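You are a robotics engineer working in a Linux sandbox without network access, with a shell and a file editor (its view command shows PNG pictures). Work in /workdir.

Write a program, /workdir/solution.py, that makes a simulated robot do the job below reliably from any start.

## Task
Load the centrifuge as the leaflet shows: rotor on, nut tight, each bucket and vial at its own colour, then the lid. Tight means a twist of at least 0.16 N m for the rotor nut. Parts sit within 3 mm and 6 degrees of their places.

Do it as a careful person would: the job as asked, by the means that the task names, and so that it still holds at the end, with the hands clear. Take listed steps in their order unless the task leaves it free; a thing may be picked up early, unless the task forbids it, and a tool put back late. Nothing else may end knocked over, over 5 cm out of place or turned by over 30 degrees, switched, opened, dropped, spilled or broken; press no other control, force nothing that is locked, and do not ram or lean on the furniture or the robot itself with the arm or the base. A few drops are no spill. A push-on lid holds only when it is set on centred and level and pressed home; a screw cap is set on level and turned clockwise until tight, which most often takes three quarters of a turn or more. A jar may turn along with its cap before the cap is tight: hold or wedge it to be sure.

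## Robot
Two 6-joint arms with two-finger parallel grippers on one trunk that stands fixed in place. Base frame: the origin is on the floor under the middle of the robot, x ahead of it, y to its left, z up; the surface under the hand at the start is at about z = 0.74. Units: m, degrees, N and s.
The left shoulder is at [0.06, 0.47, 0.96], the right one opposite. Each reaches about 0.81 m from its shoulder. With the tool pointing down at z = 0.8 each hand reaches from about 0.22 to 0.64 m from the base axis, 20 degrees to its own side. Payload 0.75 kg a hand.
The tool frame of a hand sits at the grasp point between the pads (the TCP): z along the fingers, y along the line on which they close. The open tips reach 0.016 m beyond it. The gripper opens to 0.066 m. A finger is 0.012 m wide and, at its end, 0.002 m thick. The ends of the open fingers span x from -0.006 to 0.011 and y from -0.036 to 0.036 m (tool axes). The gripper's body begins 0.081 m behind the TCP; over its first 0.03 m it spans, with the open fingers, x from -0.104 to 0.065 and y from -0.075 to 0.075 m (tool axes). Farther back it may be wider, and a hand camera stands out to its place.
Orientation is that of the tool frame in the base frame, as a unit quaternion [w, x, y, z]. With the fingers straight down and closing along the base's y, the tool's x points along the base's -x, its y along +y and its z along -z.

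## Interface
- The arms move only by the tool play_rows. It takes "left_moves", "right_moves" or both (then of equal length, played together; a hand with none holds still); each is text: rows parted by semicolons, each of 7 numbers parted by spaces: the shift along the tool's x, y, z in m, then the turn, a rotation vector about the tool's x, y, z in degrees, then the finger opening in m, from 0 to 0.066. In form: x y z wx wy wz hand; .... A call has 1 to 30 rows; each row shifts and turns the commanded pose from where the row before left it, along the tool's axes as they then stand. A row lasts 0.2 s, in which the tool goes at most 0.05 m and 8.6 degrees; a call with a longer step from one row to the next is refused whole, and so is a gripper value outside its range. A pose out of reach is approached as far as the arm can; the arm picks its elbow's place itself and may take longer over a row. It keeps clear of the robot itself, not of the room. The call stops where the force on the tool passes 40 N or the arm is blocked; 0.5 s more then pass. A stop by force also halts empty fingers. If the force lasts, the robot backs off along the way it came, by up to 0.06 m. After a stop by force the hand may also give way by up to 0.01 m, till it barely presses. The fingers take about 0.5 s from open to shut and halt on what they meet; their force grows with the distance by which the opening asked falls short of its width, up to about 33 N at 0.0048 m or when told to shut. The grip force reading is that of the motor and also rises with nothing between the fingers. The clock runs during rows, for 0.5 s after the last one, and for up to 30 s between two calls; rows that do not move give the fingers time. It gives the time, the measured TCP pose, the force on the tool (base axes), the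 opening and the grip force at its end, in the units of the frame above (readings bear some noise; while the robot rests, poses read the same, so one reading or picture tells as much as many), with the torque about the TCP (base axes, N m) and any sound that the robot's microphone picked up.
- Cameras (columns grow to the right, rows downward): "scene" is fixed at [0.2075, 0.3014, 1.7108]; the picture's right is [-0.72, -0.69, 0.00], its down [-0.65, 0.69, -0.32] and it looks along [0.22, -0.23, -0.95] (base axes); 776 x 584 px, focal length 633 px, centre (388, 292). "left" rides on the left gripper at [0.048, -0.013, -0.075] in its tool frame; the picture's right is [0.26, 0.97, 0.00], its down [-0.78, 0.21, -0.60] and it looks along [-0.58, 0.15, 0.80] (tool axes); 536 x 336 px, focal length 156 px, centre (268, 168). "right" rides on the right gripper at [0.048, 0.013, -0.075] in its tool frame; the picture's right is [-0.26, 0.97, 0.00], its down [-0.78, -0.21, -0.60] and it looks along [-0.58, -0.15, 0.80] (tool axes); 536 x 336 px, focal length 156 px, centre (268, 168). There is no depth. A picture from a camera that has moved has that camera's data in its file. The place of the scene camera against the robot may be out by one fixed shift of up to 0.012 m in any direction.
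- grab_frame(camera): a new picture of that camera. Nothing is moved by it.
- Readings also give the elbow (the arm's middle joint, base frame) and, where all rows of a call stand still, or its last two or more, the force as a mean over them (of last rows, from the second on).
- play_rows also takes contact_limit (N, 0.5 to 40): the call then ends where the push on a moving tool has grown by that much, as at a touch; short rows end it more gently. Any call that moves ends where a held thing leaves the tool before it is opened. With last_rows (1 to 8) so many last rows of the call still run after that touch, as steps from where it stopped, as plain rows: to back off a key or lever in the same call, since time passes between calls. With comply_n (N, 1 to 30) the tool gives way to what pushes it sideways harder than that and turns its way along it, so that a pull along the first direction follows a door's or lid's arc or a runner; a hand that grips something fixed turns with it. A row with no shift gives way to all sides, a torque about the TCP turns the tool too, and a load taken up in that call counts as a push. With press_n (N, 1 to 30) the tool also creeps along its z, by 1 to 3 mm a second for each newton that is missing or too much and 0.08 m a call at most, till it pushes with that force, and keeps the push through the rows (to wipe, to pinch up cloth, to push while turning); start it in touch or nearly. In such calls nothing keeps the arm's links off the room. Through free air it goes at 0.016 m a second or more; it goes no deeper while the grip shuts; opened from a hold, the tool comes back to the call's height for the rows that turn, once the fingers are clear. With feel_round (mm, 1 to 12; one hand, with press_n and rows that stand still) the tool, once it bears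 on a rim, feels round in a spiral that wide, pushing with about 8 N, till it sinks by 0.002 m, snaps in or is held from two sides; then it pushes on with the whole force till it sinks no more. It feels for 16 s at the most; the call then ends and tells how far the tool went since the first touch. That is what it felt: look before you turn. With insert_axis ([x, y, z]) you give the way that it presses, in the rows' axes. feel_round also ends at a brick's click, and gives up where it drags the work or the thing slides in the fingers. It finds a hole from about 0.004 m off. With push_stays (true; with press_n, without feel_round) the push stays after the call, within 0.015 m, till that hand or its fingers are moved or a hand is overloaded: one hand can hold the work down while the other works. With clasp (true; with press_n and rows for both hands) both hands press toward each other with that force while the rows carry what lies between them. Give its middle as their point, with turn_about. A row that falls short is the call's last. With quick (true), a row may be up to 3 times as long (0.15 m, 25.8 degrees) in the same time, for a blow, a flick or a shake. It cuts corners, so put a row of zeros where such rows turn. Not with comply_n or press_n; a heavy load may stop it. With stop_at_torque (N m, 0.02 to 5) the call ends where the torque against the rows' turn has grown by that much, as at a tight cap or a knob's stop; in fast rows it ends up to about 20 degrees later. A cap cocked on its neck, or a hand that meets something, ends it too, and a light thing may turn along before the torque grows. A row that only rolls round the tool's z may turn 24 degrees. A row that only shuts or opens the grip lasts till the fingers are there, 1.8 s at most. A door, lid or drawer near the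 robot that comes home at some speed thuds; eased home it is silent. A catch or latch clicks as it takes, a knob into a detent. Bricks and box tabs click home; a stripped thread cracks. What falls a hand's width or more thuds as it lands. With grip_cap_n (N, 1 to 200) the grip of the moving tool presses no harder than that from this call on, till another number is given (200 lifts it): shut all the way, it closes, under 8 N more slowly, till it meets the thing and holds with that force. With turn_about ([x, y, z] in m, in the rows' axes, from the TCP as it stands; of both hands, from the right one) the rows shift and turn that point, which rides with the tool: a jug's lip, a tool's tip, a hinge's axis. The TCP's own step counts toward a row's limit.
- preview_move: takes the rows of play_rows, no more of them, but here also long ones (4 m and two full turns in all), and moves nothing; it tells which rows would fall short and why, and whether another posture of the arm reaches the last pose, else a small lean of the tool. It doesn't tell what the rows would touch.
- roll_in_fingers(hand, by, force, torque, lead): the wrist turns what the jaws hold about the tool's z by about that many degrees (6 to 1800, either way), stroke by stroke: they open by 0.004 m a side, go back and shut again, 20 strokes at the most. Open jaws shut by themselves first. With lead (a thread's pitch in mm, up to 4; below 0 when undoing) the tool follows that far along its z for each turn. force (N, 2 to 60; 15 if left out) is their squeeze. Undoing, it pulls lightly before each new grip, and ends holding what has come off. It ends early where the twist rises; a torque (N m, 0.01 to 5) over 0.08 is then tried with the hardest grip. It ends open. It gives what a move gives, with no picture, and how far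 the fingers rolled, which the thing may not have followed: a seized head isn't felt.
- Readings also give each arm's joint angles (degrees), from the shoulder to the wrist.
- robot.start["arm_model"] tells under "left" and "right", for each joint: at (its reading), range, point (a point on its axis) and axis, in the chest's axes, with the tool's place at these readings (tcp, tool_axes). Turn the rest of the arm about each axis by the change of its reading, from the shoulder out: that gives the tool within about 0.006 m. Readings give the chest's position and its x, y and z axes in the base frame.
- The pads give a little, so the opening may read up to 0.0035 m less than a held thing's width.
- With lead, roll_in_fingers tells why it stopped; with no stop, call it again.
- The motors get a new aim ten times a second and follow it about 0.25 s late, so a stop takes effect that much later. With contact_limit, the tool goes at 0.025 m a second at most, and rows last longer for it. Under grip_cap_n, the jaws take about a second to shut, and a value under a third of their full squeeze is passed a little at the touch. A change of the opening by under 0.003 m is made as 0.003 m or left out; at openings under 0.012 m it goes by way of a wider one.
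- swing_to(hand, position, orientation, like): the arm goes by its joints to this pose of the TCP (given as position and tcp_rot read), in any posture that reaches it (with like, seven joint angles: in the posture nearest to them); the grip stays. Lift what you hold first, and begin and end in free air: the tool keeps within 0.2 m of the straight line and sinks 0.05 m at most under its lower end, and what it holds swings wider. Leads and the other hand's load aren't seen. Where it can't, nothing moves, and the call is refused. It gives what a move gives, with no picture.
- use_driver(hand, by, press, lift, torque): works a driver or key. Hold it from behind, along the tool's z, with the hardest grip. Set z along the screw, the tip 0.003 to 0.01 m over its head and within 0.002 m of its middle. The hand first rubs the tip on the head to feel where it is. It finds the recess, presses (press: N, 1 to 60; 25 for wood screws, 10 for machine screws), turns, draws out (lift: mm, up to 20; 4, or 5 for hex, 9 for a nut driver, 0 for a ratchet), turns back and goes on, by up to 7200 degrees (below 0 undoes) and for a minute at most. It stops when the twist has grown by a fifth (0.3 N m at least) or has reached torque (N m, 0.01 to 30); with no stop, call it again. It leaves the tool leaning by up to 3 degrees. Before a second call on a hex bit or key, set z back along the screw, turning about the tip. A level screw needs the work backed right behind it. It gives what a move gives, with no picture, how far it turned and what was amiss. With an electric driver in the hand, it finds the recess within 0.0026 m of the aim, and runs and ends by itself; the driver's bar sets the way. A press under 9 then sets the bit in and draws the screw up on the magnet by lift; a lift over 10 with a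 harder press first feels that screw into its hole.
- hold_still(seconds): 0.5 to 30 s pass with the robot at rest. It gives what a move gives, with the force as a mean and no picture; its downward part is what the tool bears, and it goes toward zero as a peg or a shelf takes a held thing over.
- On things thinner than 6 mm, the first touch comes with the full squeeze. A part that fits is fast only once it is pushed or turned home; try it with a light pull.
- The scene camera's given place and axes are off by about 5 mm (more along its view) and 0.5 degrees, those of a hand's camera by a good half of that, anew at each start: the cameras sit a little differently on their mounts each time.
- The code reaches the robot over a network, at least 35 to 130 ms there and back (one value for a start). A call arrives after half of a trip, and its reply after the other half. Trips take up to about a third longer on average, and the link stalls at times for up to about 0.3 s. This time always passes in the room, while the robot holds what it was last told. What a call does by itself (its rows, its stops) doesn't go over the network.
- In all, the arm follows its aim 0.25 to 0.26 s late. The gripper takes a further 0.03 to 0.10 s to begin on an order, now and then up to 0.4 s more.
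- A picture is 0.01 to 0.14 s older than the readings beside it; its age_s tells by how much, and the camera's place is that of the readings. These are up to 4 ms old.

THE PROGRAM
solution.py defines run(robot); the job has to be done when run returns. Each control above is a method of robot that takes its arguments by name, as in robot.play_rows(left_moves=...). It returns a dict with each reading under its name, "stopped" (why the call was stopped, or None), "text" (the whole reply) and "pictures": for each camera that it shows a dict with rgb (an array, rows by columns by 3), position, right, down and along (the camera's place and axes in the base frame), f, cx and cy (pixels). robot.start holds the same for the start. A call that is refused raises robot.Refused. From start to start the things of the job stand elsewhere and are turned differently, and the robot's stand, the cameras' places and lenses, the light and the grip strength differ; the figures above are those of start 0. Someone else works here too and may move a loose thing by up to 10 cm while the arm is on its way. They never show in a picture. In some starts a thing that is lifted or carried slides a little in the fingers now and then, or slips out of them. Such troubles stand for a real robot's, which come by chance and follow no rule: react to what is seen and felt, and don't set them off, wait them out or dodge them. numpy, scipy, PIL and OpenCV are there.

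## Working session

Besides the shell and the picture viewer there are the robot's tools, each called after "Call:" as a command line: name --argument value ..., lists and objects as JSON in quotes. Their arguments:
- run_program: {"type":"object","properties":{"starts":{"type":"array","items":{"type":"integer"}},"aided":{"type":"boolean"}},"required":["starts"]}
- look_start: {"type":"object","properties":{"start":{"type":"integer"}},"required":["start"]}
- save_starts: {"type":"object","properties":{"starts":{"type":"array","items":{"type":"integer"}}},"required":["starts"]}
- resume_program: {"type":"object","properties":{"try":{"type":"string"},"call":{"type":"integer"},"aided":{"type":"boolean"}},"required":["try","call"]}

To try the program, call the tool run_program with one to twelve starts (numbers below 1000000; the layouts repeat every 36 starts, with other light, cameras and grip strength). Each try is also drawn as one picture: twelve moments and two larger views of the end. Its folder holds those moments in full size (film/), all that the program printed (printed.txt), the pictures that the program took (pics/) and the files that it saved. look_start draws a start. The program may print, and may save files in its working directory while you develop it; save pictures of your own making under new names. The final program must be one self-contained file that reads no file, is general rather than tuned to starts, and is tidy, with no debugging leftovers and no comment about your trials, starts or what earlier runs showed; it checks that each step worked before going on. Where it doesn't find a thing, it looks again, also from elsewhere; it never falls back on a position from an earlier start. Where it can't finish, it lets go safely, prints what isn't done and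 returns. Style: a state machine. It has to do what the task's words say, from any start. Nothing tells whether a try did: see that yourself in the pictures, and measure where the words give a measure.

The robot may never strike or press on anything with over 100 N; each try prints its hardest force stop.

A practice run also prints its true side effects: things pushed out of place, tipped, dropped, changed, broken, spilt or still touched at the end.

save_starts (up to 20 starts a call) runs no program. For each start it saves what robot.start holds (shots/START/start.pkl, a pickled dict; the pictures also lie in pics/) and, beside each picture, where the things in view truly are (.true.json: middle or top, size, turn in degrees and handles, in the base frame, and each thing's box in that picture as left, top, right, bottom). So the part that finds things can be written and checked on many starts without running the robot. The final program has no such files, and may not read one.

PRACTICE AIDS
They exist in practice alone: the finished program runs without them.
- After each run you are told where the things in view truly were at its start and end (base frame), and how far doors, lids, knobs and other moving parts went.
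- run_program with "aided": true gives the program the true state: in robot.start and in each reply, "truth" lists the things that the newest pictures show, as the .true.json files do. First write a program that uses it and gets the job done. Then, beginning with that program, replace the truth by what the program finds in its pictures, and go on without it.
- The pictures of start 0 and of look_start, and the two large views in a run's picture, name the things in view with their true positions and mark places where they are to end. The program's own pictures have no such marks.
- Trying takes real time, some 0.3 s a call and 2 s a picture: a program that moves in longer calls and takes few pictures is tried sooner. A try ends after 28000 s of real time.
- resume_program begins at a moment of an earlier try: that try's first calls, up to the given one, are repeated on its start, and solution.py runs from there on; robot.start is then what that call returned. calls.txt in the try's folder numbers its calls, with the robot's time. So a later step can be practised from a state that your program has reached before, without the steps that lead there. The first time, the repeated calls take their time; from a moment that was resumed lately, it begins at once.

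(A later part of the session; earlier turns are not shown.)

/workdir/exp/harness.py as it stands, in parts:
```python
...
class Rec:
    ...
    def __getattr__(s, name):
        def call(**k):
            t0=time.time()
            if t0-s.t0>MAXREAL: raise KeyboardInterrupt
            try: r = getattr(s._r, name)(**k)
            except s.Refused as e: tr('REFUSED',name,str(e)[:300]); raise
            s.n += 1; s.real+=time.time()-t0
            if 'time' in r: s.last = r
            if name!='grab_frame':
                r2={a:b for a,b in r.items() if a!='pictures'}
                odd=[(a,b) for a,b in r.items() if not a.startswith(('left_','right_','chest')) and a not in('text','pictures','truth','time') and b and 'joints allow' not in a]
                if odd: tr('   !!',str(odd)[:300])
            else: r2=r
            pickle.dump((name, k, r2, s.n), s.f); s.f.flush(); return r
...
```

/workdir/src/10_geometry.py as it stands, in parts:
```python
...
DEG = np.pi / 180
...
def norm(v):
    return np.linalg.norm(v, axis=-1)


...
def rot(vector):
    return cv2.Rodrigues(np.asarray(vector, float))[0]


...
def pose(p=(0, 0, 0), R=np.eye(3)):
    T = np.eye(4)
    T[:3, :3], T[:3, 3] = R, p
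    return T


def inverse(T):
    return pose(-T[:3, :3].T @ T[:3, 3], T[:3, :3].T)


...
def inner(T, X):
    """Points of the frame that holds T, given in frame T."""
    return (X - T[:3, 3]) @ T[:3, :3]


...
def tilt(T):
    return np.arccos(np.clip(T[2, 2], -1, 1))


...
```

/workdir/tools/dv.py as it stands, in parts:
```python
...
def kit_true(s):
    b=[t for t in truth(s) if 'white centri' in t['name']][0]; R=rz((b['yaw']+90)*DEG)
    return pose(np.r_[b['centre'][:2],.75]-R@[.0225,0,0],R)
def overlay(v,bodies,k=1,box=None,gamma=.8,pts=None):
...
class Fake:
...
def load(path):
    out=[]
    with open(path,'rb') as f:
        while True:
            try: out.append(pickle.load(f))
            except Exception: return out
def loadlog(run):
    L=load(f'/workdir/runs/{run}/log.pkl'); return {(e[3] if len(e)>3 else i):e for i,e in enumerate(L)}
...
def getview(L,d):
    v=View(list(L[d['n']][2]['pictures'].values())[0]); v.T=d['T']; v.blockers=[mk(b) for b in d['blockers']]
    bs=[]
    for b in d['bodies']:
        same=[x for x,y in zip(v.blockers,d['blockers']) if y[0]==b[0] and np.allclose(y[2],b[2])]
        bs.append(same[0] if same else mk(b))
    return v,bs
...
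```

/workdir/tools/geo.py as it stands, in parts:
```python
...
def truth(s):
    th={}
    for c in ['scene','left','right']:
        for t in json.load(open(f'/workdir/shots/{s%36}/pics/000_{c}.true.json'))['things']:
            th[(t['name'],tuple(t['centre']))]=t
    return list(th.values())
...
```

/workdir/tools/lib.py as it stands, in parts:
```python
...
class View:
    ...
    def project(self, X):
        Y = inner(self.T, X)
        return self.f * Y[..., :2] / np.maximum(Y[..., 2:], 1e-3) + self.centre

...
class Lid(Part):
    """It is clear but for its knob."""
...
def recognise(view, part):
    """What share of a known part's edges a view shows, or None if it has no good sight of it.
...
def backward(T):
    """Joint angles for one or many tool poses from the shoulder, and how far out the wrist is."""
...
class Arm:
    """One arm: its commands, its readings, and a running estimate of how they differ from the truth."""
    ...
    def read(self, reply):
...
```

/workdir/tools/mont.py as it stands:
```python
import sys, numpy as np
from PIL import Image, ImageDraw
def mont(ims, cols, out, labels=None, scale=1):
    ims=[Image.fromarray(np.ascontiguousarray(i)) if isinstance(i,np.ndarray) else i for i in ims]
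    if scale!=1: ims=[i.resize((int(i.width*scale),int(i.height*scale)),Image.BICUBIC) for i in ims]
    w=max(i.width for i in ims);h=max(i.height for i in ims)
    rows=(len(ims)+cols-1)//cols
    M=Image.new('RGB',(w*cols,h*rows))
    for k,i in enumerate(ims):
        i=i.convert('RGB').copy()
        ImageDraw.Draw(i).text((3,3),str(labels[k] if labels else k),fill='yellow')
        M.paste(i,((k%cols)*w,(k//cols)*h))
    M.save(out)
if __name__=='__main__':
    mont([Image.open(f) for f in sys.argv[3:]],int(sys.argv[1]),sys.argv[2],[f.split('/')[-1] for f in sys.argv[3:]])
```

Call:
run_program --starts '[4,3,23,2]'

```text
start 4: the program ran to its end; ended at 836 s after 502 calls; force stops 0; side effects: none; picture: runs/023_start4/film.png
truly, at the start (base frame, m): white centrifuge middle [0.554, 0.01, 0.814], turned -85.0 degrees; rotor middle [0.636, -0.184, 0.762], turned -50.0 degrees; red bucket middle [0.515, -0.154, 0.773], turned 95.0 degrees; red vial middle [0.457, 0.15, 0.78], turned 95.0 degrees; red bucket middle [0.432, -0.236, 0.773], turned -112.0 degrees; red vial middle [0.348, 0.169, 0.77], turned 147.0 degrees; blue bucket middle [0.52, -0.219, 0.773], turned 95.0 degrees; blue vial middle [0.367, 0.216, 0.78], turned -70.0 degrees; blue bucket middle [0.351, -0.133, 0.753], turned 175.0 degrees; blue vial middle [0.453, 0.202, 0.78], turned 95.0 degrees; centrifuge lid middle [0.581, 0.224, 0.778], turned 95.0 degrees; rotor nut middle [0.375, 0.305, 0.752], turned 160.0 degrees; green kit board middle [0.531, 0.008, 0.758], turned -85.0 degrees; sample label middle [0.586, -0.385, 0.815], turned -90.0 degrees; green lead middle [0.639, 0.395, 0.743]
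truly, at the end (base frame, m): white centrifuge middle [0.554, 0.01, 0.814], turned -85.0 degrees; rotor middle [0.566, 0.011, 0.854], turned -86.0 degrees; red bucket middle [0.569, -0.028, 0.839], turned 114.0 degrees; red vial middle [0.564, 0.052, 0.85], turned 114.0 degrees; red bucket middle [0.564, 0.052, 0.839], turned -79.0 degrees; red vial middle [0.57, -0.028, 0.85], turned 125.0 degrees; blue bucket middle [0.606, 0.014, 0.839], turned -179.0 degrees; blue vial middle [0.528, 0.008, 0.85], turned -10.0 degrees; blue bucket middle [0.527, 0.008, 0.839], turned -11.0 degrees; blue vial middle [0.605, 0.014, 0.85], turned -158.0 degrees; centrifuge lid middle [0.566, 0.011, 0.883], turned 94.0 degrees; rotor nut middle [0.566, 0.011, 0.874], turned 1.0 degrees; brown mailer left front ear middle [0.368, -0.555, 0.741], turned to -0.0 degrees (shut 90.0, open 0.0); brown mailer left inner wall middle [0.465, -0.481, 0.741], turned to 0.0 degrees (shut 90.0, open 0.0); brown mailer left wall top middle [0.465, -0.515, 0.741], turned to 0.0 degrees (shut 90.0, open 0.0); brown mailer left outer wall middle [0.465, -0.55, 0.741], turned to 0.0 degrees (shut 90.0, open 0.0)
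truly, parts that move: brown mailer left front ear turns from 90 (shut) to 0 (open) degrees: -0 at the start, -0 to -0 on the way, -0 at the end; brown mailer left inner wall turns from 90 (shut) to 0 (open) degrees: 0 at the start, 0 to 0 on the way, 0 at the end; brown mailer left wall top turns from 90 (shut) to 0 (open) degrees: 0 at the start, 0 to 0 on the way, 0 at the end; brown mailer left outer wall turns from 90 (shut) to 0 (open) degrees: 0 at the start, 0 to 0 on the way, 0 at the end; brown mailer front wall turns from 90 (shut) to 0 (open) degrees: 0 at the start, 0 to 0 on the way, 0 at the end

start 3: the program ran to its end; ended at 857 s after 477 calls; force stops 0; side effects: none; picture: runs/023_start3/film.png
truly, at the start (base frame, m): white centrifuge middle [0.482, 0.074, 0.814], turned -86.0 degrees; rotor middle [0.588, -0.122, 0.762], turned 155.0 degrees; red bucket middle [0.441, -0.089, 0.773], turned 94.0 degrees; red vial middle [0.388, 0.216, 0.78], turned 94.0 degrees; red bucket middle [0.306, -0.221, 0.763], turned 44.0 degrees; red vial middle [0.26, 0.198, 0.748], turned -91.0 degrees; blue bucket middle [0.445, -0.154, 0.773], turned 94.0 degrees; blue vial middle [0.325, 0.308, 0.78], turned 43.0 degrees; blue bucket middle [0.379, -0.093, 0.773], turned 94.0 degrees; blue vial middle [0.384, 0.268, 0.78], turned 94.0 degrees; centrifuge lid middle [0.529, 0.294, 0.778], turned 90.0 degrees; rotor nut middle [0.367, 0.329, 0.758], turned 94.0 degrees; green kit board middle [0.46, 0.073, 0.758], turned -86.0 degrees; green lead middle [0.589, 0.445, 0.743]; sample label middle [0.536, -0.335, 0.815], turned -90.0 degrees
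truly, at the end (base frame, m): white centrifuge middle [0.482, 0.074, 0.814], turned -86.0 degrees; rotor middle [0.495, 0.075, 0.854], turned -83.0 degrees; red bucket middle [0.499, 0.035, 0.839], turned 119.0 degrees; red vial middle [0.499, 0.035, 0.85], turned 83.0 degrees; red bucket middle [0.49, 0.115, 0.839], turned 56.0 degrees; red vial middle [0.26, 0.198, 0.748], turned -91.0 degrees; blue bucket middle [0.455, 0.071, 0.839], turned 85.0 degrees; blue vial middle [0.455, 0.071, 0.85], turned 33.0 degrees; blue bucket middle [0.534, 0.079, 0.839], turned 136.0 degrees; blue vial middle [0.533, 0.079, 0.85], turned 93.0 degrees; centrifuge lid middle [0.529, 0.294, 0.778], turned 90.0 degrees; rotor nut middle [0.495, 0.075, 0.874], turned 37.0 degrees; brown mailer left front ear middle [0.318, -0.505, 0.741], turned to -0.0 degrees (shut 90.0, open 0.0); brown mailer left wall top middle [0.415, -0.465, 0.741], turned to 0.0 degrees (shut 90.0, open 0.0); brown mailer left inner wall middle [0.415, -0.431, 0.741], turned to 0.0 degrees (shut 90.0, open 0.0); brown mailer left outer wall middle [0.415, -0.5, 0.741], turned to 0.0 degrees (shut 90.0, open 0.0)
truly, parts that move: brown mailer left front ear turns from 90 (shut) to 0 (open) degrees: -0 at the start, -0 to -0 on the way, -0 at the end; brown mailer left wall top turns from 90 (shut) to 0 (open) degrees: 0 at the start, 0 to 0 on the way, 0 at the end; brown mailer left inner wall turns from 90 (shut) to 0 (open) degrees: 0 at the start, 0 to 0 on the way, 0 at the end; brown mailer left outer wall turns from 90 (shut) to 0 (open) degrees: 0 at the start, 0 to 0 on the way, 0 at the end; brown mailer left back ear turns from 90 (shut) to 0 (open) degrees: 0 at the start, 0 to 0 on the way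, 0 at the end
Not done, as the left arm could not reach its aim. Not in place: red vial, lid.

start 23: the program ran to its end; ended at 928 s after 578 calls; force stops 0; side effects: none; picture: runs/023_start23/film.png
truly, at the start (base frame, m): white centrifuge middle [0.61, -0.042, 0.814], turned -89.0 degrees; rotor middle [0.679, -0.241, 0.762], turned -54.0 degrees; red bucket middle [0.561, -0.203, 0.773], turned 91.0 degrees; red vial middle [0.516, 0.081, 0.78], turned -173.0 degrees; red bucket middle [0.456, -0.321, 0.773], turned -125.0 degrees; red vial middle [0.41, 0.116, 0.77], turned 103.0 degrees; blue bucket middle [0.562, -0.268, 0.773], turned 91.0 degrees; blue vial middle [0.393, 0.189, 0.748], turned 86.0 degrees; blue bucket middle [0.468, -0.171, 0.773], turned 86.0 degrees; blue vial middle [0.522, 0.156, 0.78], turned 91.0 degrees; centrifuge lid middle [0.649, 0.191, 0.778], turned 175.0 degrees; rotor nut middle [0.43, 0.237, 0.758], turned -18.0 degrees; green kit board middle [0.587, -0.043, 0.758], turned -89.0 degrees
truly, at the end (base frame, m): white centrifuge middle [0.61, -0.042, 0.814], turned -89.0 degrees; rotor middle [0.622, -0.042, 0.854], turned -88.0 degrees; red bucket middle [0.623, -0.083, 0.839], turned 83.0 degrees; red vial middle [0.623, -0.082, 0.85], turned 176.0 degrees; red bucket middle [0.62, -0.003, 0.839], turned -120.0 degrees; red vial middle [0.62, -0.002, 0.85], turned 71.0 degrees; blue bucket middle [0.583, -0.043, 0.839], turned 122.0 degrees; blue vial middle [0.584, -0.043, 0.85], turned 157.0 degrees; blue bucket middle [0.663, -0.04, 0.839], turned 156.0 degrees; blue vial middle [0.662, -0.04, 0.85], turned 90.0 degrees; centrifuge lid middle [0.623, -0.043, 0.883],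 turned -165.0 degrees; rotor nut middle [0.622, -0.042, 0.874], turned -37.0 degrees; brown mailer left front ear middle [0.418, -0.605, 0.741], turned to -0.0 degrees (shut 90.0, open 0.0); brown mailer left inner wall middle [0.515, -0.531, 0.741], turned to 0.0 degrees (shut 90.0, open 0.0); brown mailer left wall top middle [0.515, -0.565, 0.741], turned to 0.0 degrees (shut 90.0, open 0.0); brown mailer left outer wall middle [0.515, -0.6, 0.741], turned to 0.0 degrees (shut 90.0, open 0.0)
truly, parts that move: brown mailer left front ear turns from 90 (shut) to 0 (open) degrees: -0 at the start, -0 to -0 on the way, -0 at the end; brown mailer left inner wall turns from 90 (shut) to 0 (open) degrees: 0 at the start, 0 to 0 on the way, 0 at the end; brown mailer left wall top turns from 90 (shut) to 0 (open) degrees: 0 at the start, 0 to 0 on the way, 0 at the end; brown mailer left outer wall turns from 90 (shut) to 0 (open) degrees: 0 at the start, 0 to 0 on the way, 0 at the end

start 2: the program ran to its end; ended at 1238 s after 694 calls; force stops 3, the hardest at 40 N; side effects: none; picture: runs/023_start2/film.png
truly, at the start (base frame, m): white centrifuge middle [0.518, 0.0, 0.814], turned -90.0 degrees; rotor middle [0.61, -0.207, 0.762], turned -3.0 degrees; red bucket middle [0.465, -0.16, 0.773], turned 90.0 degrees; red vial middle [0.433, 0.148, 0.78], turned 90.0 degrees; red bucket middle [0.345, -0.244, 0.773], turned -128.0 degrees; red vial middle [0.324, 0.173, 0.77], turned -168.0 degrees; blue bucket middle [0.444, -0.292, 0.773], turned 162.0 degrees; blue vial middle [0.399, 0.241, 0.78], turned 49.0 degrees; blue bucket middle [0.351, -0.172, 0.773], turned 15.0 degrees; blue vial middle [0.433, 0.2, 0.78],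 turned 90.0 degrees; centrifuge lid middle [0.589, 0.257, 0.778], turned 87.0 degrees; rotor nut middle [0.429, 0.31, 0.75], turned -38.0 degrees; green kit board middle [0.495, 0.0, 0.758], turned -90.0 degrees; sample label middle [0.586, -0.385, 0.815], turned -90.0 degrees
truly, at the end (base frame, m): white centrifuge middle [0.518, 0.0, 0.814], turned -90.0 degrees; rotor middle [0.531, 0.001, 0.854], turned 91.0 degrees; red bucket middle [0.531, -0.039, 0.839], turned 90.0 degrees; red vial middle [0.53, 0.04, 0.85], turned 90.0 degrees; red bucket middle [0.53, 0.04, 0.839], turned -98.0 degrees; red vial middle [0.53, -0.039, 0.85], turned 163.0 degrees; blue bucket middle [0.491, -0.001, 0.839], turned -145.0 degrees; blue vial middle [0.492, -0.001, 0.85], turned 49.0 degrees; blue bucket middle [0.571, 0.002, 0.839], turned 68.0 degrees; blue vial middle [0.571, 0.003, 0.85], turned 180.0 degrees; centrifuge lid middle [0.59, 0.258, 0.778], turned 87.0 degrees; rotor nut middle [0.531, 0.0, 0.874], turned -153.0 degrees; brown mailer left front ear middle [0.368, -0.555, 0.741], turned to -0.0 degrees (shut 90.0, open 0.0); brown mailer left inner wall middle [0.465, -0.481, 0.741], turned to 0.0 degrees (shut 90.0, open 0.0); brown mailer left wall top middle [0.465, -0.515, 0.741], turned to 0.0 degrees (shut 90.0, open 0.0); brown mailer left outer wall middle [0.465, -0.55, 0.741], turned to 0.0 degrees (shut 90.0, open 0.0)
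truly, parts that move: brown mailer left front ear turns from 90 (shut) to 0 (open) degrees: -0 at the start, -0 to -0 on the way, -0 at the end; brown mailer left inner wall turns from 90 (shut) to 0 (open) degrees: 0 at the start, 0 to 0 on the way, 0 at the end; brown mailer left wall top turns from 90 (shut) to 0 (open) degrees: 0 at the start, 0 to 0 on the way, 0 at the end; brown mailer left outer wall turns from 90 (shut) to 0 (open) degrees: 0 at the start, 0 to 0 on the way, 0 at the end; brown mailer front wall turns from 90 (shut) to 0 (open) degrees: 0 at the start, 0 to 0 on the way, 0 at the end; brown mailer left back ear turns from 90 (shut) to 0 (open) degrees: 0 at the start, 0 to 0 on the way, 0 at the end; brown mailer right outer wall turns from 90 (shut) to 0 (open) degrees: 0 at the start, 0 to 0 on the way, 0 at the end
Not done, as a part is not to be found. Not in place: lid.
```

```bash
cd /workdir && python tools/sum.py 023_start4 023_start3 023_start23 023_start2 | cut -c1-420
```

```text
# 023_start4
0 SURVEY
14 rotor R38/5.4 (-0.4 0.0 13) (-0.4 -0.1 2)
38 rotor nut t50 L38/10.9 STAGE  - [rotor nut[-131 307 10] t50 d725] + [rotor nut[-131 309 2] t48 d958]
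41 rotor nut t48 L38/10.9 STAGE
63 rotor nut L38/4.5 (0.8 -0.2 6) (0.8 -0.2 6)
87 TIGHTEN stop@213 stop@220
222 blue bucket R45/12.2 slid[ 2.9 -1.4 -2.7][ 0.8 3.5 -0.8] slid[ 0. 0.4 -1.2][-0.3 -1.4 0.3] slid[-0.2 0.1 -0.9][ 0. -1.2 -0. ] slid[ 0.3 0.2 -0.8][-0.1 -0.2 0.1] (0.7 -0.7 27) (1.3 -0.5 21)
249 red bucket R30/3.1 (0.7 0.9 30) (0.8 0.4 8)
273 blue bucket t85 R-60/11.6 STAGE
294 blue bucket L30/2.3 (0.6 0.2 27) (1.9 -0.3 6)
322 red bucket R0/7.2 STAGE slid[ 0.5 1.2 -0.9][-1.4 0. 0. ]
342 red bucket L30/2.2 slid[ 0.5 -0.5 -0.8][ 0.8 0.3 -0.5] (-0.0 -0.6 28) (1.2 0.2 6)
369 blue vial L45/8.6 (0.8 0.7 34) (-0.2 0.8 4)
394 red vial R38/4.1 slid[ 1. 1.1 -2.9][-1. 2.1 0.7] (-0.6 1.3 37) (-0.0 1.3 4)
421 blue vial L30/3.9 slid[ 0.5 -0.9 0.1][ 0.8 0.7 -0.5] (-0.6 2.0 30) (-0.1 1.5 2)
446 red vial L30/2.8 slid[ 1.2 -0.7 -0.9][ 0.7 1.4 -0.4] (-0.8 0.1 33) (-0.2 1.6 2)
474 lid L38/4.9 (-0.5 -0.2 0) (-0.3 -0.1 0)
501 FINISH
502 END real 1285 of 1399 []
# 023_start3
0 SURVEY
14 rotor R23/6.2 STAGE
33 rotor L7/0.5 (-0.1 -0.2 10) (-0.2 -0.2 -0)
60 rotor nut L7/0.9 (0.2 -0.3 5) (0.2 -0.3 5)
84 TIGHTEN stop@180 stop@187
189 red bucket R30/3.1 slid[-1.2 0.9 0.9][-1.1 -1.5 0.6] slid[ 1.1 0.3 -0.5][-0.3 1.2 0.2] (0.1 0.2 27) (-1.3 0.9 5)
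214 blue bucket L23/1.4 slid[ 0. -1. -0.9][ 1. -0.5 -0.4] (-0.1 0.0 27) (0.8 0.6 6)
241 red bucket R0/5.1 STAGE
261 red bucket L7/0.1 slid[-2.8 -0. 0.9][ 0. -3.3 -0. ] (1.2 -2.8 28) (-1.1 -0.0 4)
288 blue bucket R30/3.8 (0.3 -0.6 26) (0.4 -2.0 2)
314 blue vial L15/1.0 (-1.0 2.0 31) (-0.8 -0.1 4)
339 red vial L15/0.9 (0.6 0.2 36) (0.5 -0.4 3)
365 blue vial L7/0.3 (-0.1 0.2 34) slid[2.1 0.2 0.7][-0.2 2.8 0. ] (-1.8 2.9 1)
391 red vial t85 L-82/11.5 STAGE  [('left hand out of reach, approached as far as the arm can', "row 3 (row 3: th !!396: the left arm could not reach its aim
398 SURVEY
404 red vial t88 L-82/12.9 STAGE  [('left hand out of reach, approached as far as the arm can', "row 2 (row 2: th !!409: the left arm could not reach its aim
411 SURVEY
417 red vial t88 L-82/12.3 STAGE  [('left hand out of reach, approached as far as the arm can', "row 3 (row 3: th !!422: the left arm could not reach its aim
424 SURVEY
430 red vial t88 L-82/12.6 STAGE  [('left hand out of reach, approached as far as the arm can', "row 3 (row 3: th !!435: the left arm could not reach its aim
437 SURVEY
443 red vial t88 L-82/12.7 STAGE  [('left hand out of reach, approached as far as the arm can', "row 3 (row 3: th !!448: the left arm could not reach its aim
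450 SURVEY
456 red vial t88 L-82/12.6 STAGE  [('left hand out of reach, approached as far as the arm can', "row 3 (row 3: th !!461: the left arm could not reach its aim
463 SURVEY
469 red vial t87 L-82/12.5 STAGE  [('left hand out of reach, approached as far as the arm can', "row 3 (row 3: th !!474: the left arm could not reach its aim
476 FINISH
477 END real 1187 of 1336 ['the left arm
# 023_start23
0 SURVEY
14 rotor R38/7.4 (-0.4 -0.4 12) (0.5 0.4 1)
38 rotor nut L15/11.2 STAGE
59 rotor nut R38/6.0 (0.8 0.4 7) (0.8 0.4 7)
86 TIGHTEN stop@250 stop@262 stop@267
269 blue bucket R-52/14.4 (0.4 0.3 28) (1.1 1.5 20) (1.3 0.2 29) (-0.0 -0.3 11)
304 red bucket R7/14.4 STAGE
325 red bucket L52/9.4 slid[ 1.1 -0.2 -0.6][ 0.3 0.1 -0.4] (-0.6 0.9 26) (1.2 -0.1 6)
351 red bucket R38/4.7 slid[ 0.7 -0.3 -0.9][ 0.4 0.5 -0.3] (0.6 0.8 28) (0.7 0.1 6)
377 blue bucket R30/3.6 (-0.1 -0.3 27) (0.5 -0.6 6)
402 blue vial L15/16.7 STAGE slid[ 0.7 -1.2 -0. ][ 1.1 0.8 -0.3]
424 blue vial R52/11.4 (0.0 1.8 37) (0.3 1.9 14)
449 red vial R45/9.4 (0.4 1.2 36) (0.5 -0.1 13)
474 red vial R45/8.1 (1.2 -0.5 35) (0.3 -1.2 4)
498 blue vial t90 L38/13.8 STAGE slid[ 0.3 -1.1 -0.4][ 0.8 0.4 -0.6]
521 blue vial R30/3.6 slid[ 0.4 0.7 -0.2][-0.8 0.6 0.4] (0.7 0.7 36) (0.8 0.6 4)
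549 lid L-60/12.7 (0.6 0.3 2) (0.6 0.1 2)
577 FINISH
578 END real 1444 of 1572 []
# 023_start2
0 SURVEY  - [lid[ 95 259 28] t0 d316] + []
35 rotor R30/3.8 slid[ 2.5 0. -2.2][-1.3 8.9 -2.5] (0.2 1.0 22) (1.1 1.4 22) slid[ 2. 0.1 -2.3][-0.7 8. -0.3] (0.2 0.5 20) (0.1 -0.0 13) (0.4 0.4 2)
84 rotor nut t18 L7/8.6 STAGE slid[ 0.8 -0.1 4.3][ 0.3 3.4 -0. ]
105 rotor nut R30/2.7 slid[-0.2 0. -0.6][ 0.1 -1.4 -0.1] (1.3 1.1 7) (1.3 1.1 7)
132 TIGHTEN stop@241 stop@248 !!248: the right arm was stopped in row 17 (right hand): the force on the to  [('stops so far', '1, the hardest at 40 N')]  [('stops so far', '1, the hardest at 40 N')]
250 SURVEY  [('stops so far', '1, the hardest at 40 N')]  [('stops so far', '1, the hardest at 40 N')]  [('stops so far', '1, the hardest at 40 N')]  - [] + [lid[ 95 259 28] t0 d329]  [('stops so far', '1, the hardest at 40 N')]
256 TIGHTEN  [('stops so far', '1, the hardest at 40 N')]  [('stops so far', '1, the hardest at 40 N')]  [('stops so far', '1, the hardest at 40 N')]  [('stops so far', '1, the hardest at 40 N')]  [('stops so far', '1, the hardest at 40 N')]  [('stops so far', '1, the hardest at 40 N')]  [('stops so far', '1, the hardest at 40 N')] stop@266  [('stops so far', '1, the hardest at 40 N')]  [('stops so far', '1, the hard
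274 SURVEY  [('stops so far', '1, the hardest at 40 N')]  [('stops so far', '1, the hardest at 40 N')]  [('stops so far', '1, the hardest at 40 N')]  [('stops so far', '1, the hardest at 40 N')]
280 TIGHTEN  [('stops so far', '1, the hardest at 40 N')]  [('stops so far', '1, the hardest at 40 N')]  [('stops so far', '1, the hardest at 40 N')] stop@285 !!285: the right arm was stopped in row 17 (right hand): the force on the to  [('stops so far', '2, the hardest at 40 N')]  [('stops so far', '2, the hardest at 40 N')]
287 SURVEY  [('stops so far', '2, the hardest at 40 N')]  [('stops so far', '2, the hardest at 40 N')]  [('stops so far', '2, the hardest at 40 N')]  [('stops so far', '2, the hardest at 40 N')]
293 TIGHTEN  [('stops so far', '2, the hardest at 40 N')]  [('stops so far', '2, the hardest at 40 N')]  [('stops so far', '2, the hardest at 40 N')]  [('stops so far', '2, the hardest at 40 N')] !!298: the nut is not between the fingers  [('stops so far', '2, the hardest at 40 N')]  [('stops so far', '2, the hardest at 40 N')]
300 SURVEY  [('stops so far', '2, the hardest at 40 N')]  [('stops so far', '2, the hardest at 40 N')]  [('stops so far', '2, the hardest at 40 N')]  [('stops so far', '2, the hardest at 40 N')]
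306 TIGHTEN  [('stops so far', '2, the hardest at 40 N')]  [('stops so far', '2, the hardest at 40 N')]  [('stops so far', '2, the hardest at 40 N')]  [('stops so far', '2, the hardest at 40 N')] stop@312  [('stops so far', '2, the hardest at 40 N')]  [('stops so far', '2, the hardest at 40 N')]  [('stops so far', '2, the hardest at 40 N')]  [('stops so far', '2, the hardest at 40 N')]  [('stops so far', '2, the hard
338 SURVEY  [('stops so far', '3, the hardest at 40 N')]  [('stops so far', '3, the hardest at 40 N')]  [('stops so far', '3, the hardest at 40 N')]  [('stops so far', '3, the hardest at 40 N')]
344 TIGHTEN  [('stops so far', '3, the hardest at 40 N')]  [('stops so far', '3, the hardest at 40 N')]  [('stops so far', '3, the hardest at 40 N')]  [('stops so far', '3, the hardest at 40 N')] stop@350  [('stops so far', '3, the hardest at 40 N')]  [('stops so far', '3, the hardest at 40 N')]  [('stops so far', '3, the hardest at 40 N')]  [('stops so far', '3, the hardest at 40 N')]  [('stops so far', '3, the hard
359 blue bucket L45/9.1  [('stops so far', '3, the hardest at 40 N')]  [('stops so far', '3, the hardest at 40 N')]  [('stops so far', '3, the hardest at 40 N')]  [('stops so far', '3, the hardest at 40 N')]  [('stops so far', '3, the hardest at 40 N')]  [('stops so far', '3, the hardest at 40 N')]  [('stops so far', '3, the hardest at 40 N')]  [('stops so far', '3, the hardest at 40 N')]  [('stops so far', '3, the h
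386 red bucket R0/6.7 STAGE  [('stops so far', '3, the hardest at 40 N')]  [('stops so far', '3, the hardest at 40 N')]  [('stops so far', '3, the hardest at 40 N')]  [('stops so far', '3, the hardest at 40 N')]  [('stops so far', '3, the hardest at 40 N')]  [('stops so far', '3, the hardest at 40 N')]  [('stops so far', '3, the hardest at 40 N')]  [('stops so far', '3, the hardest at 40 N')]  [('stops so far', '3, t
407 red bucket L23/1.7  [('stops so far', '3, the hardest at 40 N')]  [('stops so far', '3, the hardest at 40 N')]  [('stops so far', '3, the hardest at 40 N')]  [('stops so far', '3, the hardest at 40 N')]  [('stops so far', '3, the hardest at 40 N')]  [('stops so far', '3, the hardest at 40 N')]  [('stops so far', '3, the hardest at 40 N')]  [('stops so far', '3, the hardest at 40 N')] slid[ 0.3 -1.4 -0.5][ 1.6 -0.
434 blue bucket R23/1.8  [('stops so far', '3, the hardest at 40 N')]  [('stops so far', '3, the hardest at 40 N')]  [('stops so far', '3, the hardest at 40 N')]  [('stops so far', '3, the hardest at 40 N')]  [('stops so far', '3, the hardest at 40 N')]  [('stops so far', '3, the hardest at 40 N')]  [('stops so far', '3, the hardest at 40 N')]  [('stops so far', '3, the hardest at 40 N')]  [('stops so far', '3, the h
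461 red bucket R23/1.3  [('stops so far', '3, the hardest at 40 N')]  [('stops so far', '3, the hardest at 40 N')]  [('stops so far', '3, the hardest at 40 N')]  [('stops so far', '3, the hardest at 40 N')]  [('stops so far', '3, the hardest at 40 N')]  [('stops so far', '3, the hardest at 40 N')]  [('stops so far', '3, the hardest at 40 N')]  [('stops so far', '3, the hardest at 40 N')]  [('stops so far', '3, the ha
486 blue vial L38/6.5  [('stops so far', '3, the hardest at 40 N')]  [('stops so far', '3, the hardest at 40 N')]  [('stops so far', '3, the hardest at 40 N')]  [('stops so far', '3, the hardest at 40 N')]  [('stops so far', '3, the hardest at 40 N')]  [('stops so far', '3, the hardest at 40 N')]  [('stops so far', '3, the hardest at 40 N')]  [('stops so far', '3, the hardest at 40 N')]  [('stops so far', '3, the har
513 red vial L23/2.0  [('stops so far', '3, the hardest at 40 N')]  - [lid[ 96 259 28] t0 d322] + []  [('stops so far', '3, the hardest at 40 N')]  [('stops so far', '3, the hardest at 40 N')]  [('stops so far', '3, the hardest at 40 N')]  [('stops so far', '3, the hardest at 40 N')]  [('stops so far', '3, the hardest at 40 N')]  [('stops so far', '3, the hardest at 40 N')]  [('stops so far', '3, the hardest at 40 N'
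537 red vial R38/3.7  [('stops so far', '3, the hardest at 40 N')]  [('stops so far', '3, the hardest at 40 N')]  [('stops so far', '3, the hardest at 40 N')]  [('stops so far', '3, the hardest at 40 N')]  [('stops so far', '3, the hardest at 40 N')]  [('stops so far', '3, the hardest at 40 N')]  [('stops so far', '3, the hardest at 40 N')]  [('stops so far', '3, the hardest at 40 N')]  [('stops so far', '3, the hard
564 blue vial L23/2.2  [('stops so far', '3, the hardest at 40 N')]  [('stops so far', '3, the hardest at 40 N')]  [('stops so far', '3, the hardest at 40 N')]  [('stops so far', '3, the hardest at 40 N')]  [('stops so far', '3, the hardest at 40 N')]  [('stops so far', '3, the hardest at 40 N')]  [('stops so far', '3, the hardest at 40 N')]  [('stops so far', '3, the hardest at 40 N')]  [('stops so far', '3, the har
621 SURVEY  [('stops so far', '3, the hardest at 40 N')]  [('stops so far', '3, the hardest at 40 N')]  [('stops so far', '3, the hardest at 40 N')]  [('stops so far', '3, the hardest at 40 N')]  [('stops so far', '3, the hardest at 40 N')]  [('stops so far', '3, the hardest at 40 N')]  [('stops so far', '3, the hardest at 40 N')]  [('stops so far', '3, the hardest at 40 N')]  [('stops so far', '3, the hardest at 40 
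657 SURVEY  [('stops so far', '3, the hardest at 40 N')]  [('stops so far', '3, the hardest at 40 N')]  [('stops so far', '3, the hardest at 40 N')]  [('stops so far', '3, the hardest at 40 N')]  [('stops so far', '3, the hardest at 40 N')]  [('stops so far', '3, the hardest at 40 N')]  [('stops so far', '3, the hardest at 40 N')]  [('stops so far', '3, the hardest at 40 N')]  [('stops so far', '3, the hardest at 40 
693 FINISH  [('stops so far', '3, the hardest at 40 N')]
694 END real 1785 of 1933 ['the right ar
```

```bash
cd /workdir && sed -i "s/and 'joints allow' not in a\]/and 'joints allow' not in a and a!='stops so far']/" exp/harness.py && sed -i '/stops so far.*1, the\|stops so far.*2, the\|stops so far.*3, the/{/stopped/!d}' runs/023_start2/trace.txt && awk '$1>=391 && $1<=398' runs/023_start3/trace.txt | cut -c1-420; awk '$1>=225 && $1<=358' runs/023_start2/trace.txt | grep -v "stock\|== s\|== r" | cut -c1-110 | awk '$1<=250 || ($1>=293 && $1<=300) || $1>=325'
```

```text
391   look 438/558 d[ 0.1  0.  -0. ]0.1 vial 36/45 [ 1.4 -0.7  0.9]1.2 z69.9
391 == choose t640 
391 == approach t640 red vial[-191.  139.   -2.] t85 d599
391   plan left lean -82 cost 11.5 op32 [-68.  78.  55.] 0.0 False
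393   look 23/35 d[-0.3 -0.  -0.3]0.1
393   stock - [] + []
393 == grasp t651 
394   move err [-0.5 -2.1  1.4] 0.4 F [ 0.7 -1.5  4. ] tq0.04 op31.4
395   look 8/8 d[-0.9 -0.  -1.1]0.1 vial 79/88 [-1.2 -0.2 -0.6]0.4 z-3.0
396    !! [('left hand out of reach, approached as far as the arm can', "row 3 (row 3: the arm would meet the robot's body; short by 0.006 m and 0.0 degrees)")]
396 SETBACK the left arm could not reach its aim
396 == recover t656 
398   move err [-0.6 -0.3 -0.4] 0.5 F [ 0.2  0.7 -6.4] tq-0.10 op38.4
398 == survey t659 
225   STAB err [-0.1  0.5 -1.4] 0.6 F [-1.  -3.   1.6] tq-0.08 op24.5
227   move err [-0.3  0.8  1.6] 0.2 F [-18.6 -11.5   0.5] tq-0.11 op34.4
228   look 493/618 d[-0.3 -0.2  0.3]0.1 rotor nut 68/86 [-0.   0.  -0.3]0.0 z119.2
229   move err [-0.6  0.9 -0.3] 0.1 F [-18.  -11.6   0.3] tq-0.17 op34.4
231   STAB err [ 0.2  0.4 -1.1] 0.6 F [ -8.7 -14.6   0.2] tq0.20 op24.2
233   move err [ 1.  -0.6  0.3] 0.2 F [-18.2 -12.3   0.4] tq-0.16 op34.4
234   look 498/626 d[-0.2  0.4  0.2]0.2 rotor nut 74/86 [ 0.1  0.2 -0.3]0.0 z118.9
236   STAB err [-1.1  1.1 -0.2] 1.3 F [ -9.4 -17.2   1.6] tq0.43 op24.5
238   move err [-0.4 -0.8  1.2] 0.2 F [-17.9 -10.8   0.6] tq-0.11 op34.4
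239   look 501/629 d[0.1 0.2 0. ]0.1 rotor nut 72/85 [ 0.1  0.1 -0.1]0.0 z118.9
241    !! [('stopped', 'stopped in row 8 (right hand): the torque grew by the amount asked; the commanded pose
243   move err [1.2 5.3 8.9] 1.3 F [-17.3 -12.1  -1. ] tq-0.15 op34.1
244   look 450/581 d[0.  0.2 0.2]0.2 rotor nut 56/88 [0.  0.1 0. ]0.0 z118.9
245   move err [0.  2.3 3.9] 0.6 F [11.1  6.9 -3.7] tq-0.10 op34.1
246   move err [-0.   0.4  1.1] 0.2 F [22.9 14.6 -2.8] tq0.16 op34.1
248    !! [('stopped', 'stopped in row 17 (right hand): the force on the tool passed its limit at 40 N (the re
248 SETBACK the right arm was stopped in row 17 (right hand): the force on the tool passed its limit at 40 N (
250   move err [-1.4 -3.5  4. ] 1.9 F [ 2.2  2.5 -5.2] tq0.11 op5.9
293   look 408/534 d[-0.4  0.8  0.7]0.7
293 == choose t579 
293 == tighten t579 
295   look 486/625 d[ 0.2 -0.2 -0.2]0.8 rotor nut 72/88 [ 0.2 -0.  -0.2]0.0 z118.4
296   move err [-0.6  0.8 -2.7] 0.3 F [1.7 0.1 2.7] tq-0.01 op34.1
297   move err [-1.   0.4 -5.2] 0.5 F [12.5  7.6 -3.6] tq-0.13 op34.1
298 SETBACK the nut is not between the fingers
300   move err [-0.1  0.2  8.2] 0.8 F [-5.  -3.  -3.6] tq-0.11 op37.8
325   STAB err [ 0.6  0.6 -0.2] 1.2 F [-10.9 -18.8  -0.3] tq0.47 op24.5
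327   move err [0.4 0.7 1.1] 0.4 F [-16.6 -11.3   0.1] tq-0.17 op34.4
328   look 498/623 d[ 0.  -0.2  0.2]0.2 rotor nut 69/85 [-0.2 -0.1  0. ]0.0 z118.5
330    !! [('stopped', 'stopped in row 5 (right hand): the torque grew by the amount asked; the commanded pose
332   move err [0.9 3.6 0.8] 1.0 F [-17.4 -12.4   0.2] tq-0.12 op34.4
333   look 484/605 d[ 0.3  0.  -0.3]0.1 rotor nut 73/87 [-0.1 -0.2  0. ]0.0 z118.6
334   move err [-1.1  1.1 -0.5] 0.3 F [22.5 14.  -3.2] tq0.11 op34.4
336    !! [('stopped', 'stopped in row 17 (right hand): the force on the tool passed its limit at 40 N (the re
336 SETBACK the right arm was stopped in row 17 (right hand): the force on the tool passed its limit at 40 N (
338   move err [ 2.4 -7.9  6.8] 0.9 F [ 0.5  1.  -5.8] tq0.10 op5.9
344   look 403/524 d[-0.6  1.   0.5]0.6
344 == choose t683 
344 == tighten t683 
346   look 481/615 d[-0.1 -0.2 -0.3]0.1 rotor nut 64/89 [-0.1 -0.1 -0.1]0.0 z118.4
347   move err [-1.3  1.2 -2.9] 0.4 F [9.9 6.1 5.2] tq0.12 op33.5
348   move err [-0.1 -0.8 -2.5] 0.8 F [-2.2 -1.5 -5. ] tq-0.17 op34.1
350    !! [('stopped', 'stopped in row 12 (right hand): the torque grew by the amount asked; the commanded pos
352   move err [-0.3  4.4 18.3] 2.4 F [-18.3 -11.1   0.3] tq-0.17 op34.4
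353   look 452/582 d[ 0.3  0.4 -0. ]0.2 rotor nut 70/90 [ 0.2 -0.3  0.1]0.0 z118.5
354   move err [0.5 2.4 6. ] 0.9 F [-9.9 -6.9  0.5] tq-0.15 op34.4
355   move err [-1.   0.5 -0.9] 0.4 F [2.5 2.1 3. ] tq0.01 op34.4
357    !! [('stopped', 'stopped in row 4 (right hand): the torque grew by the amount asked; the commanded pose
```

```bash
cd /workdir && for r in 023_start4:208:226 023_start3:178:190 023_start23:240:272; do IFS=: read n a b <<< "$r"; echo $n; awk -v a=$a -v b=$b '$1>=a && $1<=b' runs/$n/trace.txt | grep -v "stock\|== \|look" | cut -c1-84; done; cd tools; python -c "
from dv import *
L=loadlog('023_start2')
for n in (240,241,242,243,247,248,249,350,351,352):
    name,k,r,_=L[n]; print(n,np.array(r['right_position'])*1000,r['right_joint angles'],r['right_ft_force'],r['right_ft_torque'],(r['stopped'] or '')[:400])
"
```

```text
023_start4
208   STAB err [ 0.6  1.  -0.3] 1.5 F [-12.7   6.1   0.4] tq0.36 op24.5
210   move err [0.4 0.4 0.6] 0.3 F [-10.2  15.    0.5] tq-0.21 op34.6
213    !! [('stopped', 'stopped in row 7 (left hand): the torque grew by the amount 
215   move err [ 1.3 -3.7 10.4] 1.5 F [-10.4  15.7   0.4] tq-0.20 op34.6
217   move err [-0.1 -1.7  3.2] 0.5 F [ 14.4 -19.8  -3.9] tq0.06 op34.6
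218   move err [-0.5 -0.1  1.1] 0.1 F [ 10.1 -14.1  -5.1] tq0.05 op34.6
220    !! [('stopped', 'stopped in row 8 (left hand): the torque grew by the amount 
222   move err [-3.2  3.8  2.5] 1.3 F [ 1.7 -2.7 -6.9] tq-0.04 op34.6
222   plan right lean 45 cost 12.2 op43 [74.3  0.5 66. ] 0.02 True
226   move err [-0.5 -1.9 -2.8] 0.7 F [2.4 3.1 2.6] tq-0.18 op43.1
023_start3
180    !! [('stopped', 'stopped in row 3 (left hand): the torque grew by the amount 
182   move err [ 3.1 -2.4  7.5] 1.7 F [-13.8  12.4  -2.5] tq-0.05 op34.2
184   move err [ 0.9 -0.3  2.8] 0.8 F [ 18.  -15.8   0.4] tq0.01 op34.2
185   move err [-1.4 -0.3 -1.6] 0.4 F [-4.8  5.1  1.2] tq-0.02 op34.2
187    !! [('stopped', 'stopped in row 3 (left hand): the torque grew by the amount 
189   move err [ 0.2 -0.4 10.1] 0.8 F [-9.1  9.2 -3.1] tq0.00 op34.2
189   plan right lean 30 cost 3.1 op43 [ 34.6 -40.3  66. ] 0.005 True
023_start23
240   STAB err [-1.6  0.4 -1.1] 0.7 F [-10.5 -12.1   2.4] tq0.19 op24.4
242   move err [-0.7 -0.5  0. ] 0.2 F [-15.4  -7.8   1.4] tq-0.14 op34.2
245   STAB err [-0.4  0.6 -0.2] 0.5 F [-12.3 -14.3   4.1] tq0.20 op24.1
247   move err [ 0.9 -0.5 -0.8] 0.3 F [-15.3  -7.1   2.3] tq-0.14 op34.2
250    !! [('stopped', 'stopped in row 5 (right hand): the torque grew by the amount
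252   move err [-1.2  5.7 11.3] 1.2 F [-14.6  -7.9   0.7] tq-0.16 op34.2
254   move err [-1.5  3.   2.8] 0.8 F [-3.6 -1.3  1.2] tq-0.19 op34.2
255   move err [-0.1  0.6  0.1] 0.4 F [1.5 0.9 2.6] tq0.15 op34.2
257   STAB err [0.3 0.7 0.4] 0.3 F [-10.7 -12.4   2. ] tq0.27 op24.4
259   move err [ 0.8 -0.6  0.2] 0.6 F [-13.4  -6.3   1.8] tq-0.13 op34.4
262    !! [('stopped', 'stopped in row 5 (right hand): the torque grew by the amount
264   move err [ 0.4 -0.4  0.3] 0.4 F [-15.5  -6.7   1.3] tq-0.09 op34.2
267    !! [('stopped', 'stopped in row 6 (right hand): the torque grew by the amount
269   move err [1.1 0.4 1.9] 0.5 F [ 2.8  1.3 -5.2] tq0.00 op34.2
269   plan right lean -52 cost 14.4 op43 [74.7 -0.2 66. ] 0.013 True
240 [530.8  -4.  891.8] [33.2, 60.6, 0.0, 34.5, 44.9, 69.0, -80.4] [-10.6, -7.1, 2.3] [0.12, -0.07, -0.16] 
241 [526.3  -3.5 892.3] [42.3, 41.0, 0.0, 71.8, 23.2, 23.5, -32.9] [-4.5, -2.0, -2.9] [0.14, -0.2, -0.01] stopped in row 8 (right hand): the torque grew by the amount asked; the commanded pose is now the measured one
242 [525.4  -3.5 891.6] [42.2, 41.1, 0.0, 71.8, 23.9, 23.9, -33.5] [-4.8, -5.0, -0.3] [0.07, 0.02, -0.03] 
243 [531.7   1.8 899.7] [33.4, 62.0, 0.0, 30.6, 45.3, 70.4, -78.6] [-17.3, -12.1, -1.0] [0.11, -0.06, -0.15] 
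247 [530.6  -3.5 891.5] [33.3, 61.1, 0.0, 33.2, 44.4, 69.7, -79.7] [11.6, 7.3, -0.2] [0.23, 0.08, -0.07] 
248 [502.6  11.2 880.2] [58.4, 61.1, 0.0, 33.8, -41.3, 71.4, 71.5] [7.2, 13.4, -0.9] [0.12, -0.11, 0.12] stopped in row 17 (right hand): the force on the tool passed its limit at 40 N (the readings are from after the stop); the commanded pose is now the measured one
249 [500.7  12.6 880.3] [58.6, 61.1, 0.0, 33.8, -41.3, 71.4, 71.6] [-2.5, -3.6, -0.2] [0.12, 0.05, 0.07] 
350 [524.6  -0.2 888.5] [48.0, 41.7, 0.0, 71.0, -22.0, 24.0, 27.7] [4.3, 7.3, 3.4] [-0.28, 0.08, -0.15] stopped in row 12 (right hand): the torque grew by the amount asked; the commanded pose is now the measured one
351 [524.7  -1.4 887.5] [47.9, 41.6, 0.0, 71.3, -22.0, 23.7, 27.6] [6.3, 6.4, 0.3] [-0.03, 0.12, -0.07] 
352 [530.4   0.8 908.6] [33.4, 59.4, 0.0, 34.3, 46.3, 68.7, -80.7] [-18.3, -11.1, 0.3] [0.18, -0.05, -0.17] 
```

```bash
cd /workdir/tools && cat > resid.py <<'E'
from dv import *
run,side,a,b=sys.argv[1],sys.argv[2],int(sys.argv[3]),int(sys.argv[4]); L=loadlog(run)
arm=Arm(Fake(L[0][2]),side); cmd=arm.command
for n in sorted(L)[1:]:
    name,k,r,_=L[n]
    if name=='swing_to' and k['hand']==side:
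        arm.read(r); cmd=inverse(arm.shoulder)@arm.reading
        if a<=n<=b: print(n,'swing',(arm.reading[:3,3]-k['position'])*1000)
    if name=='play_rows' and side+'_moves' in k:
        for row in k[side+'_moves'].split(';'):
            x=np.array(row.split(),float); cmd=cmd@pose(x[:3],rot(x[3:6]*DEG))
        arm.read(r)
        if r['stopped']: cmd=inverse(arm.shoulder)@arm.reading
        if a<=n<=b: print(n,'STOP' if r['stopped'] else '',((arm.q-backward(cmd)[0])/DEG).round(1),((inverse(arm.shoulder)@arm.reading)[:3,3]-cmd[:3,3]).round(4)*1000,'st%.3f'%backward(cmd)[1])
E
python resid.py 023_start3 left 170 245 | awk 'NR<=16 || NR%3==0'; python resid.py 023_start3 left 0 45 | awk 'NR<5 || NR%3==0'
```

```text
170  [-0.4 -0.8  2.3  0.5 -1.1 -0.4] [-4.7  0.5 -4.2] st0.584
171  [-0.2 -0.3  1.2  0.4 -0.2 -0.3] [-2.7  1.9 -3.6] st0.584
172  [ 0.1 -0.2  1.2  0.3 -0.2  0.1] [-1.6  3.6 -4.1] st0.582
174  [ 0.  -0.2  1.1  0.4 -0.1 -0. ] [-1.2  3.7 -4.1] st0.582
175  [-0.4 -0.4  1.5  0.4 -0.5 -1.7] [-4.5  0.3 -4.3] st0.584
176  [-0.3 -0.1  0.8  0.4  0.  -0.2] [-3.2  0.6 -3.4] st0.584
177  [ 0.  -0.5  1.7  0.4 -0.7  0.1] [-1.2  3.8 -4. ] st0.581
179  [ 0.  -0.4  1.5  0.4 -0.6  0.1] [-1.2  3.7 -3.9] st0.581
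180 STOP [ 0.   0.1 -0.2 -0.   0.2  0. ] [0. 0. 0.] st0.576
181  [ 0.   0.1 -0.3 -0.   0.3 -1.3] [0.  0.  0.1] st0.576
182  [ 0.2 -0.  -0.7  0.2  0.7 -1.2] [2.1 1.7 3.8] st0.581
184  [ 0.3  1.7 -1.2  0.   0.6 -1.6] [  2.4   1.8 -10.9] st0.577
185  [ 0.2 -0.3 -0.6 -0.1  0.3 -1.7] [ 2.4 -0.3  6.6] st0.577
186  [ 0.1  0.1 -1.2 -0.1  0.9 -1.7] [ 2.1 -0.3  5.9] st0.577
187 STOP [-0.   0.1 -0.3  0.   0.3  0.1] [0. 0. 0.] st0.576
188  [-0.   0.2 -0.4  0.   0.3 -1.2] [ 0.2 -0.2 -0.2] st0.576
190  [-1.3 -1.7  1.  -0.3  0.4 -2.9] [-8.  -6.   1.5] st0.359
220  [ 0.4  0.9 -3.4  1.3  2.1 -2. ] [10.2 -3.5  8.8] st0.555
224  [ 0.3  2.5 -3.1  1.4  2.  -2. ] [  6.9   1.3 -11.5] st0.557
230  [ 0.1  0.1 -0.7  0.3  1.5 -1.5] [-0.1  3.1  1.9] st0.555
235  [-0.1 -0.  -1.5  0.5  1.5 -1.3] [ 2.1 -0.3  8.3] st0.549
240  [-0.1  1.5 -0.   0.9  0.5 -2.2] [ -0.3   3.2 -16.6] st0.554
1 swing [ 1.1 -1.6 -3.1]
6  [ 0.3 -0.7  0.1  0.5  0.1 -0.4] [1.8 2.4 2.9] st0.334
8  [ 0.1 -0.6  1.2  0.5 -0.4 -0.4] [-3.7  4.4 -1.5] st0.467
10  [ 0.1  0.4 -0.2 -0.1 -0.1  0.4] [ 1.6  0.  -0.5] st0.365
37  [-0.  -0.  -0.3  1.2  0.7 -0.6] [1.9 1.8 1. ] st0.492
42  [ 0.4  0.4  0.6  0.9  0.2 -0.3] [ 1.6  7.9 -7.2] st0.492
```

```bash
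cd /workdir/tools && python -c "
from dv import *
for s in (0,2,5,14,21,28,31,32,7,4):
    t=[t for t in truth(s) if 'lid' in t['name']][0]; print(s,(inner(kit_true(s),np.array(t['centre']))*1000).round(),t['tilt'],t['size'],t['foot_top_z'])
L=loadlog('023_start2'); V=load('/workdir/runs/023_start2/views.pkl'); X=np.array([.095,.258,.045]); ims=[]; ns=[]
for d in V:
    if d['n']>36 or d['n'] in ns or not d['blockers'] or d['blockers'][0][0]!='Fingers': continue
    v,bs=getview(L,d); u=v.project(X)
    if norm(v.eye-X)<.3 and 0<u[0]<536 and 0<u[1]<336:
        p=Lid(pose((.095,.258,0))); ns.append(d['n']); v.blockers=[b for b in v.blockers if not isinstance(b,Lid)]
        a=overlay(v,[p],3,(u[0]-110,u[1]-100,u[0]+110,u[1]+100)); m=recognise(v,p); print(d['n'],m,p.middle*1000,tilt(p.T)/DEG); ims.append(a)
mont(ims,3,'/workdir/view/a.png',ns)
"
```

```text
0 [114. 241.  28.] 6 [0.172, 0.172, 0.057] [0.738, 0.817]
2 [ 93. 257.  28.] 6 [0.172, 0.172, 0.057] [0.736, 0.819]
5 [134. 243.  26.] 5 [0.172, 0.172, 0.057] [0.738, 0.815]
14 [161. 233.  26.] 5 [0.172, 0.172, 0.057] [0.739, 0.813]
21 [128. 234.  27.] 6 [0.172, 0.172, 0.057] [0.737, 0.818]
28 [148. 246.  26.] 5 [0.172, 0.172, 0.057] [0.738, 0.814]
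31 [139. 230.  27.] 6 [0.172, 0.172, 0.057] [0.736, 0.818]
32 [113. 244.  28.] 6 [0.172, 0.172, 0.057] [0.736, 0.819]
7 [101. 238.  28.] 0 [0.172, 0.172, 0.057] [0.75, 0.807]
4 [ 68. 211.  28.] 0 [0.172, 0.172, 0.057] [0.75, 0.807]
9 0.43352601156069365 [ 95.   258.    28.35] 0.0
31 None [ 95.   258.    28.35] 0.0
33 None [ 95.   258.    28.35] 0.0
35 0.3673469387755102 [ 95.   258.    28.35] 0.0
```

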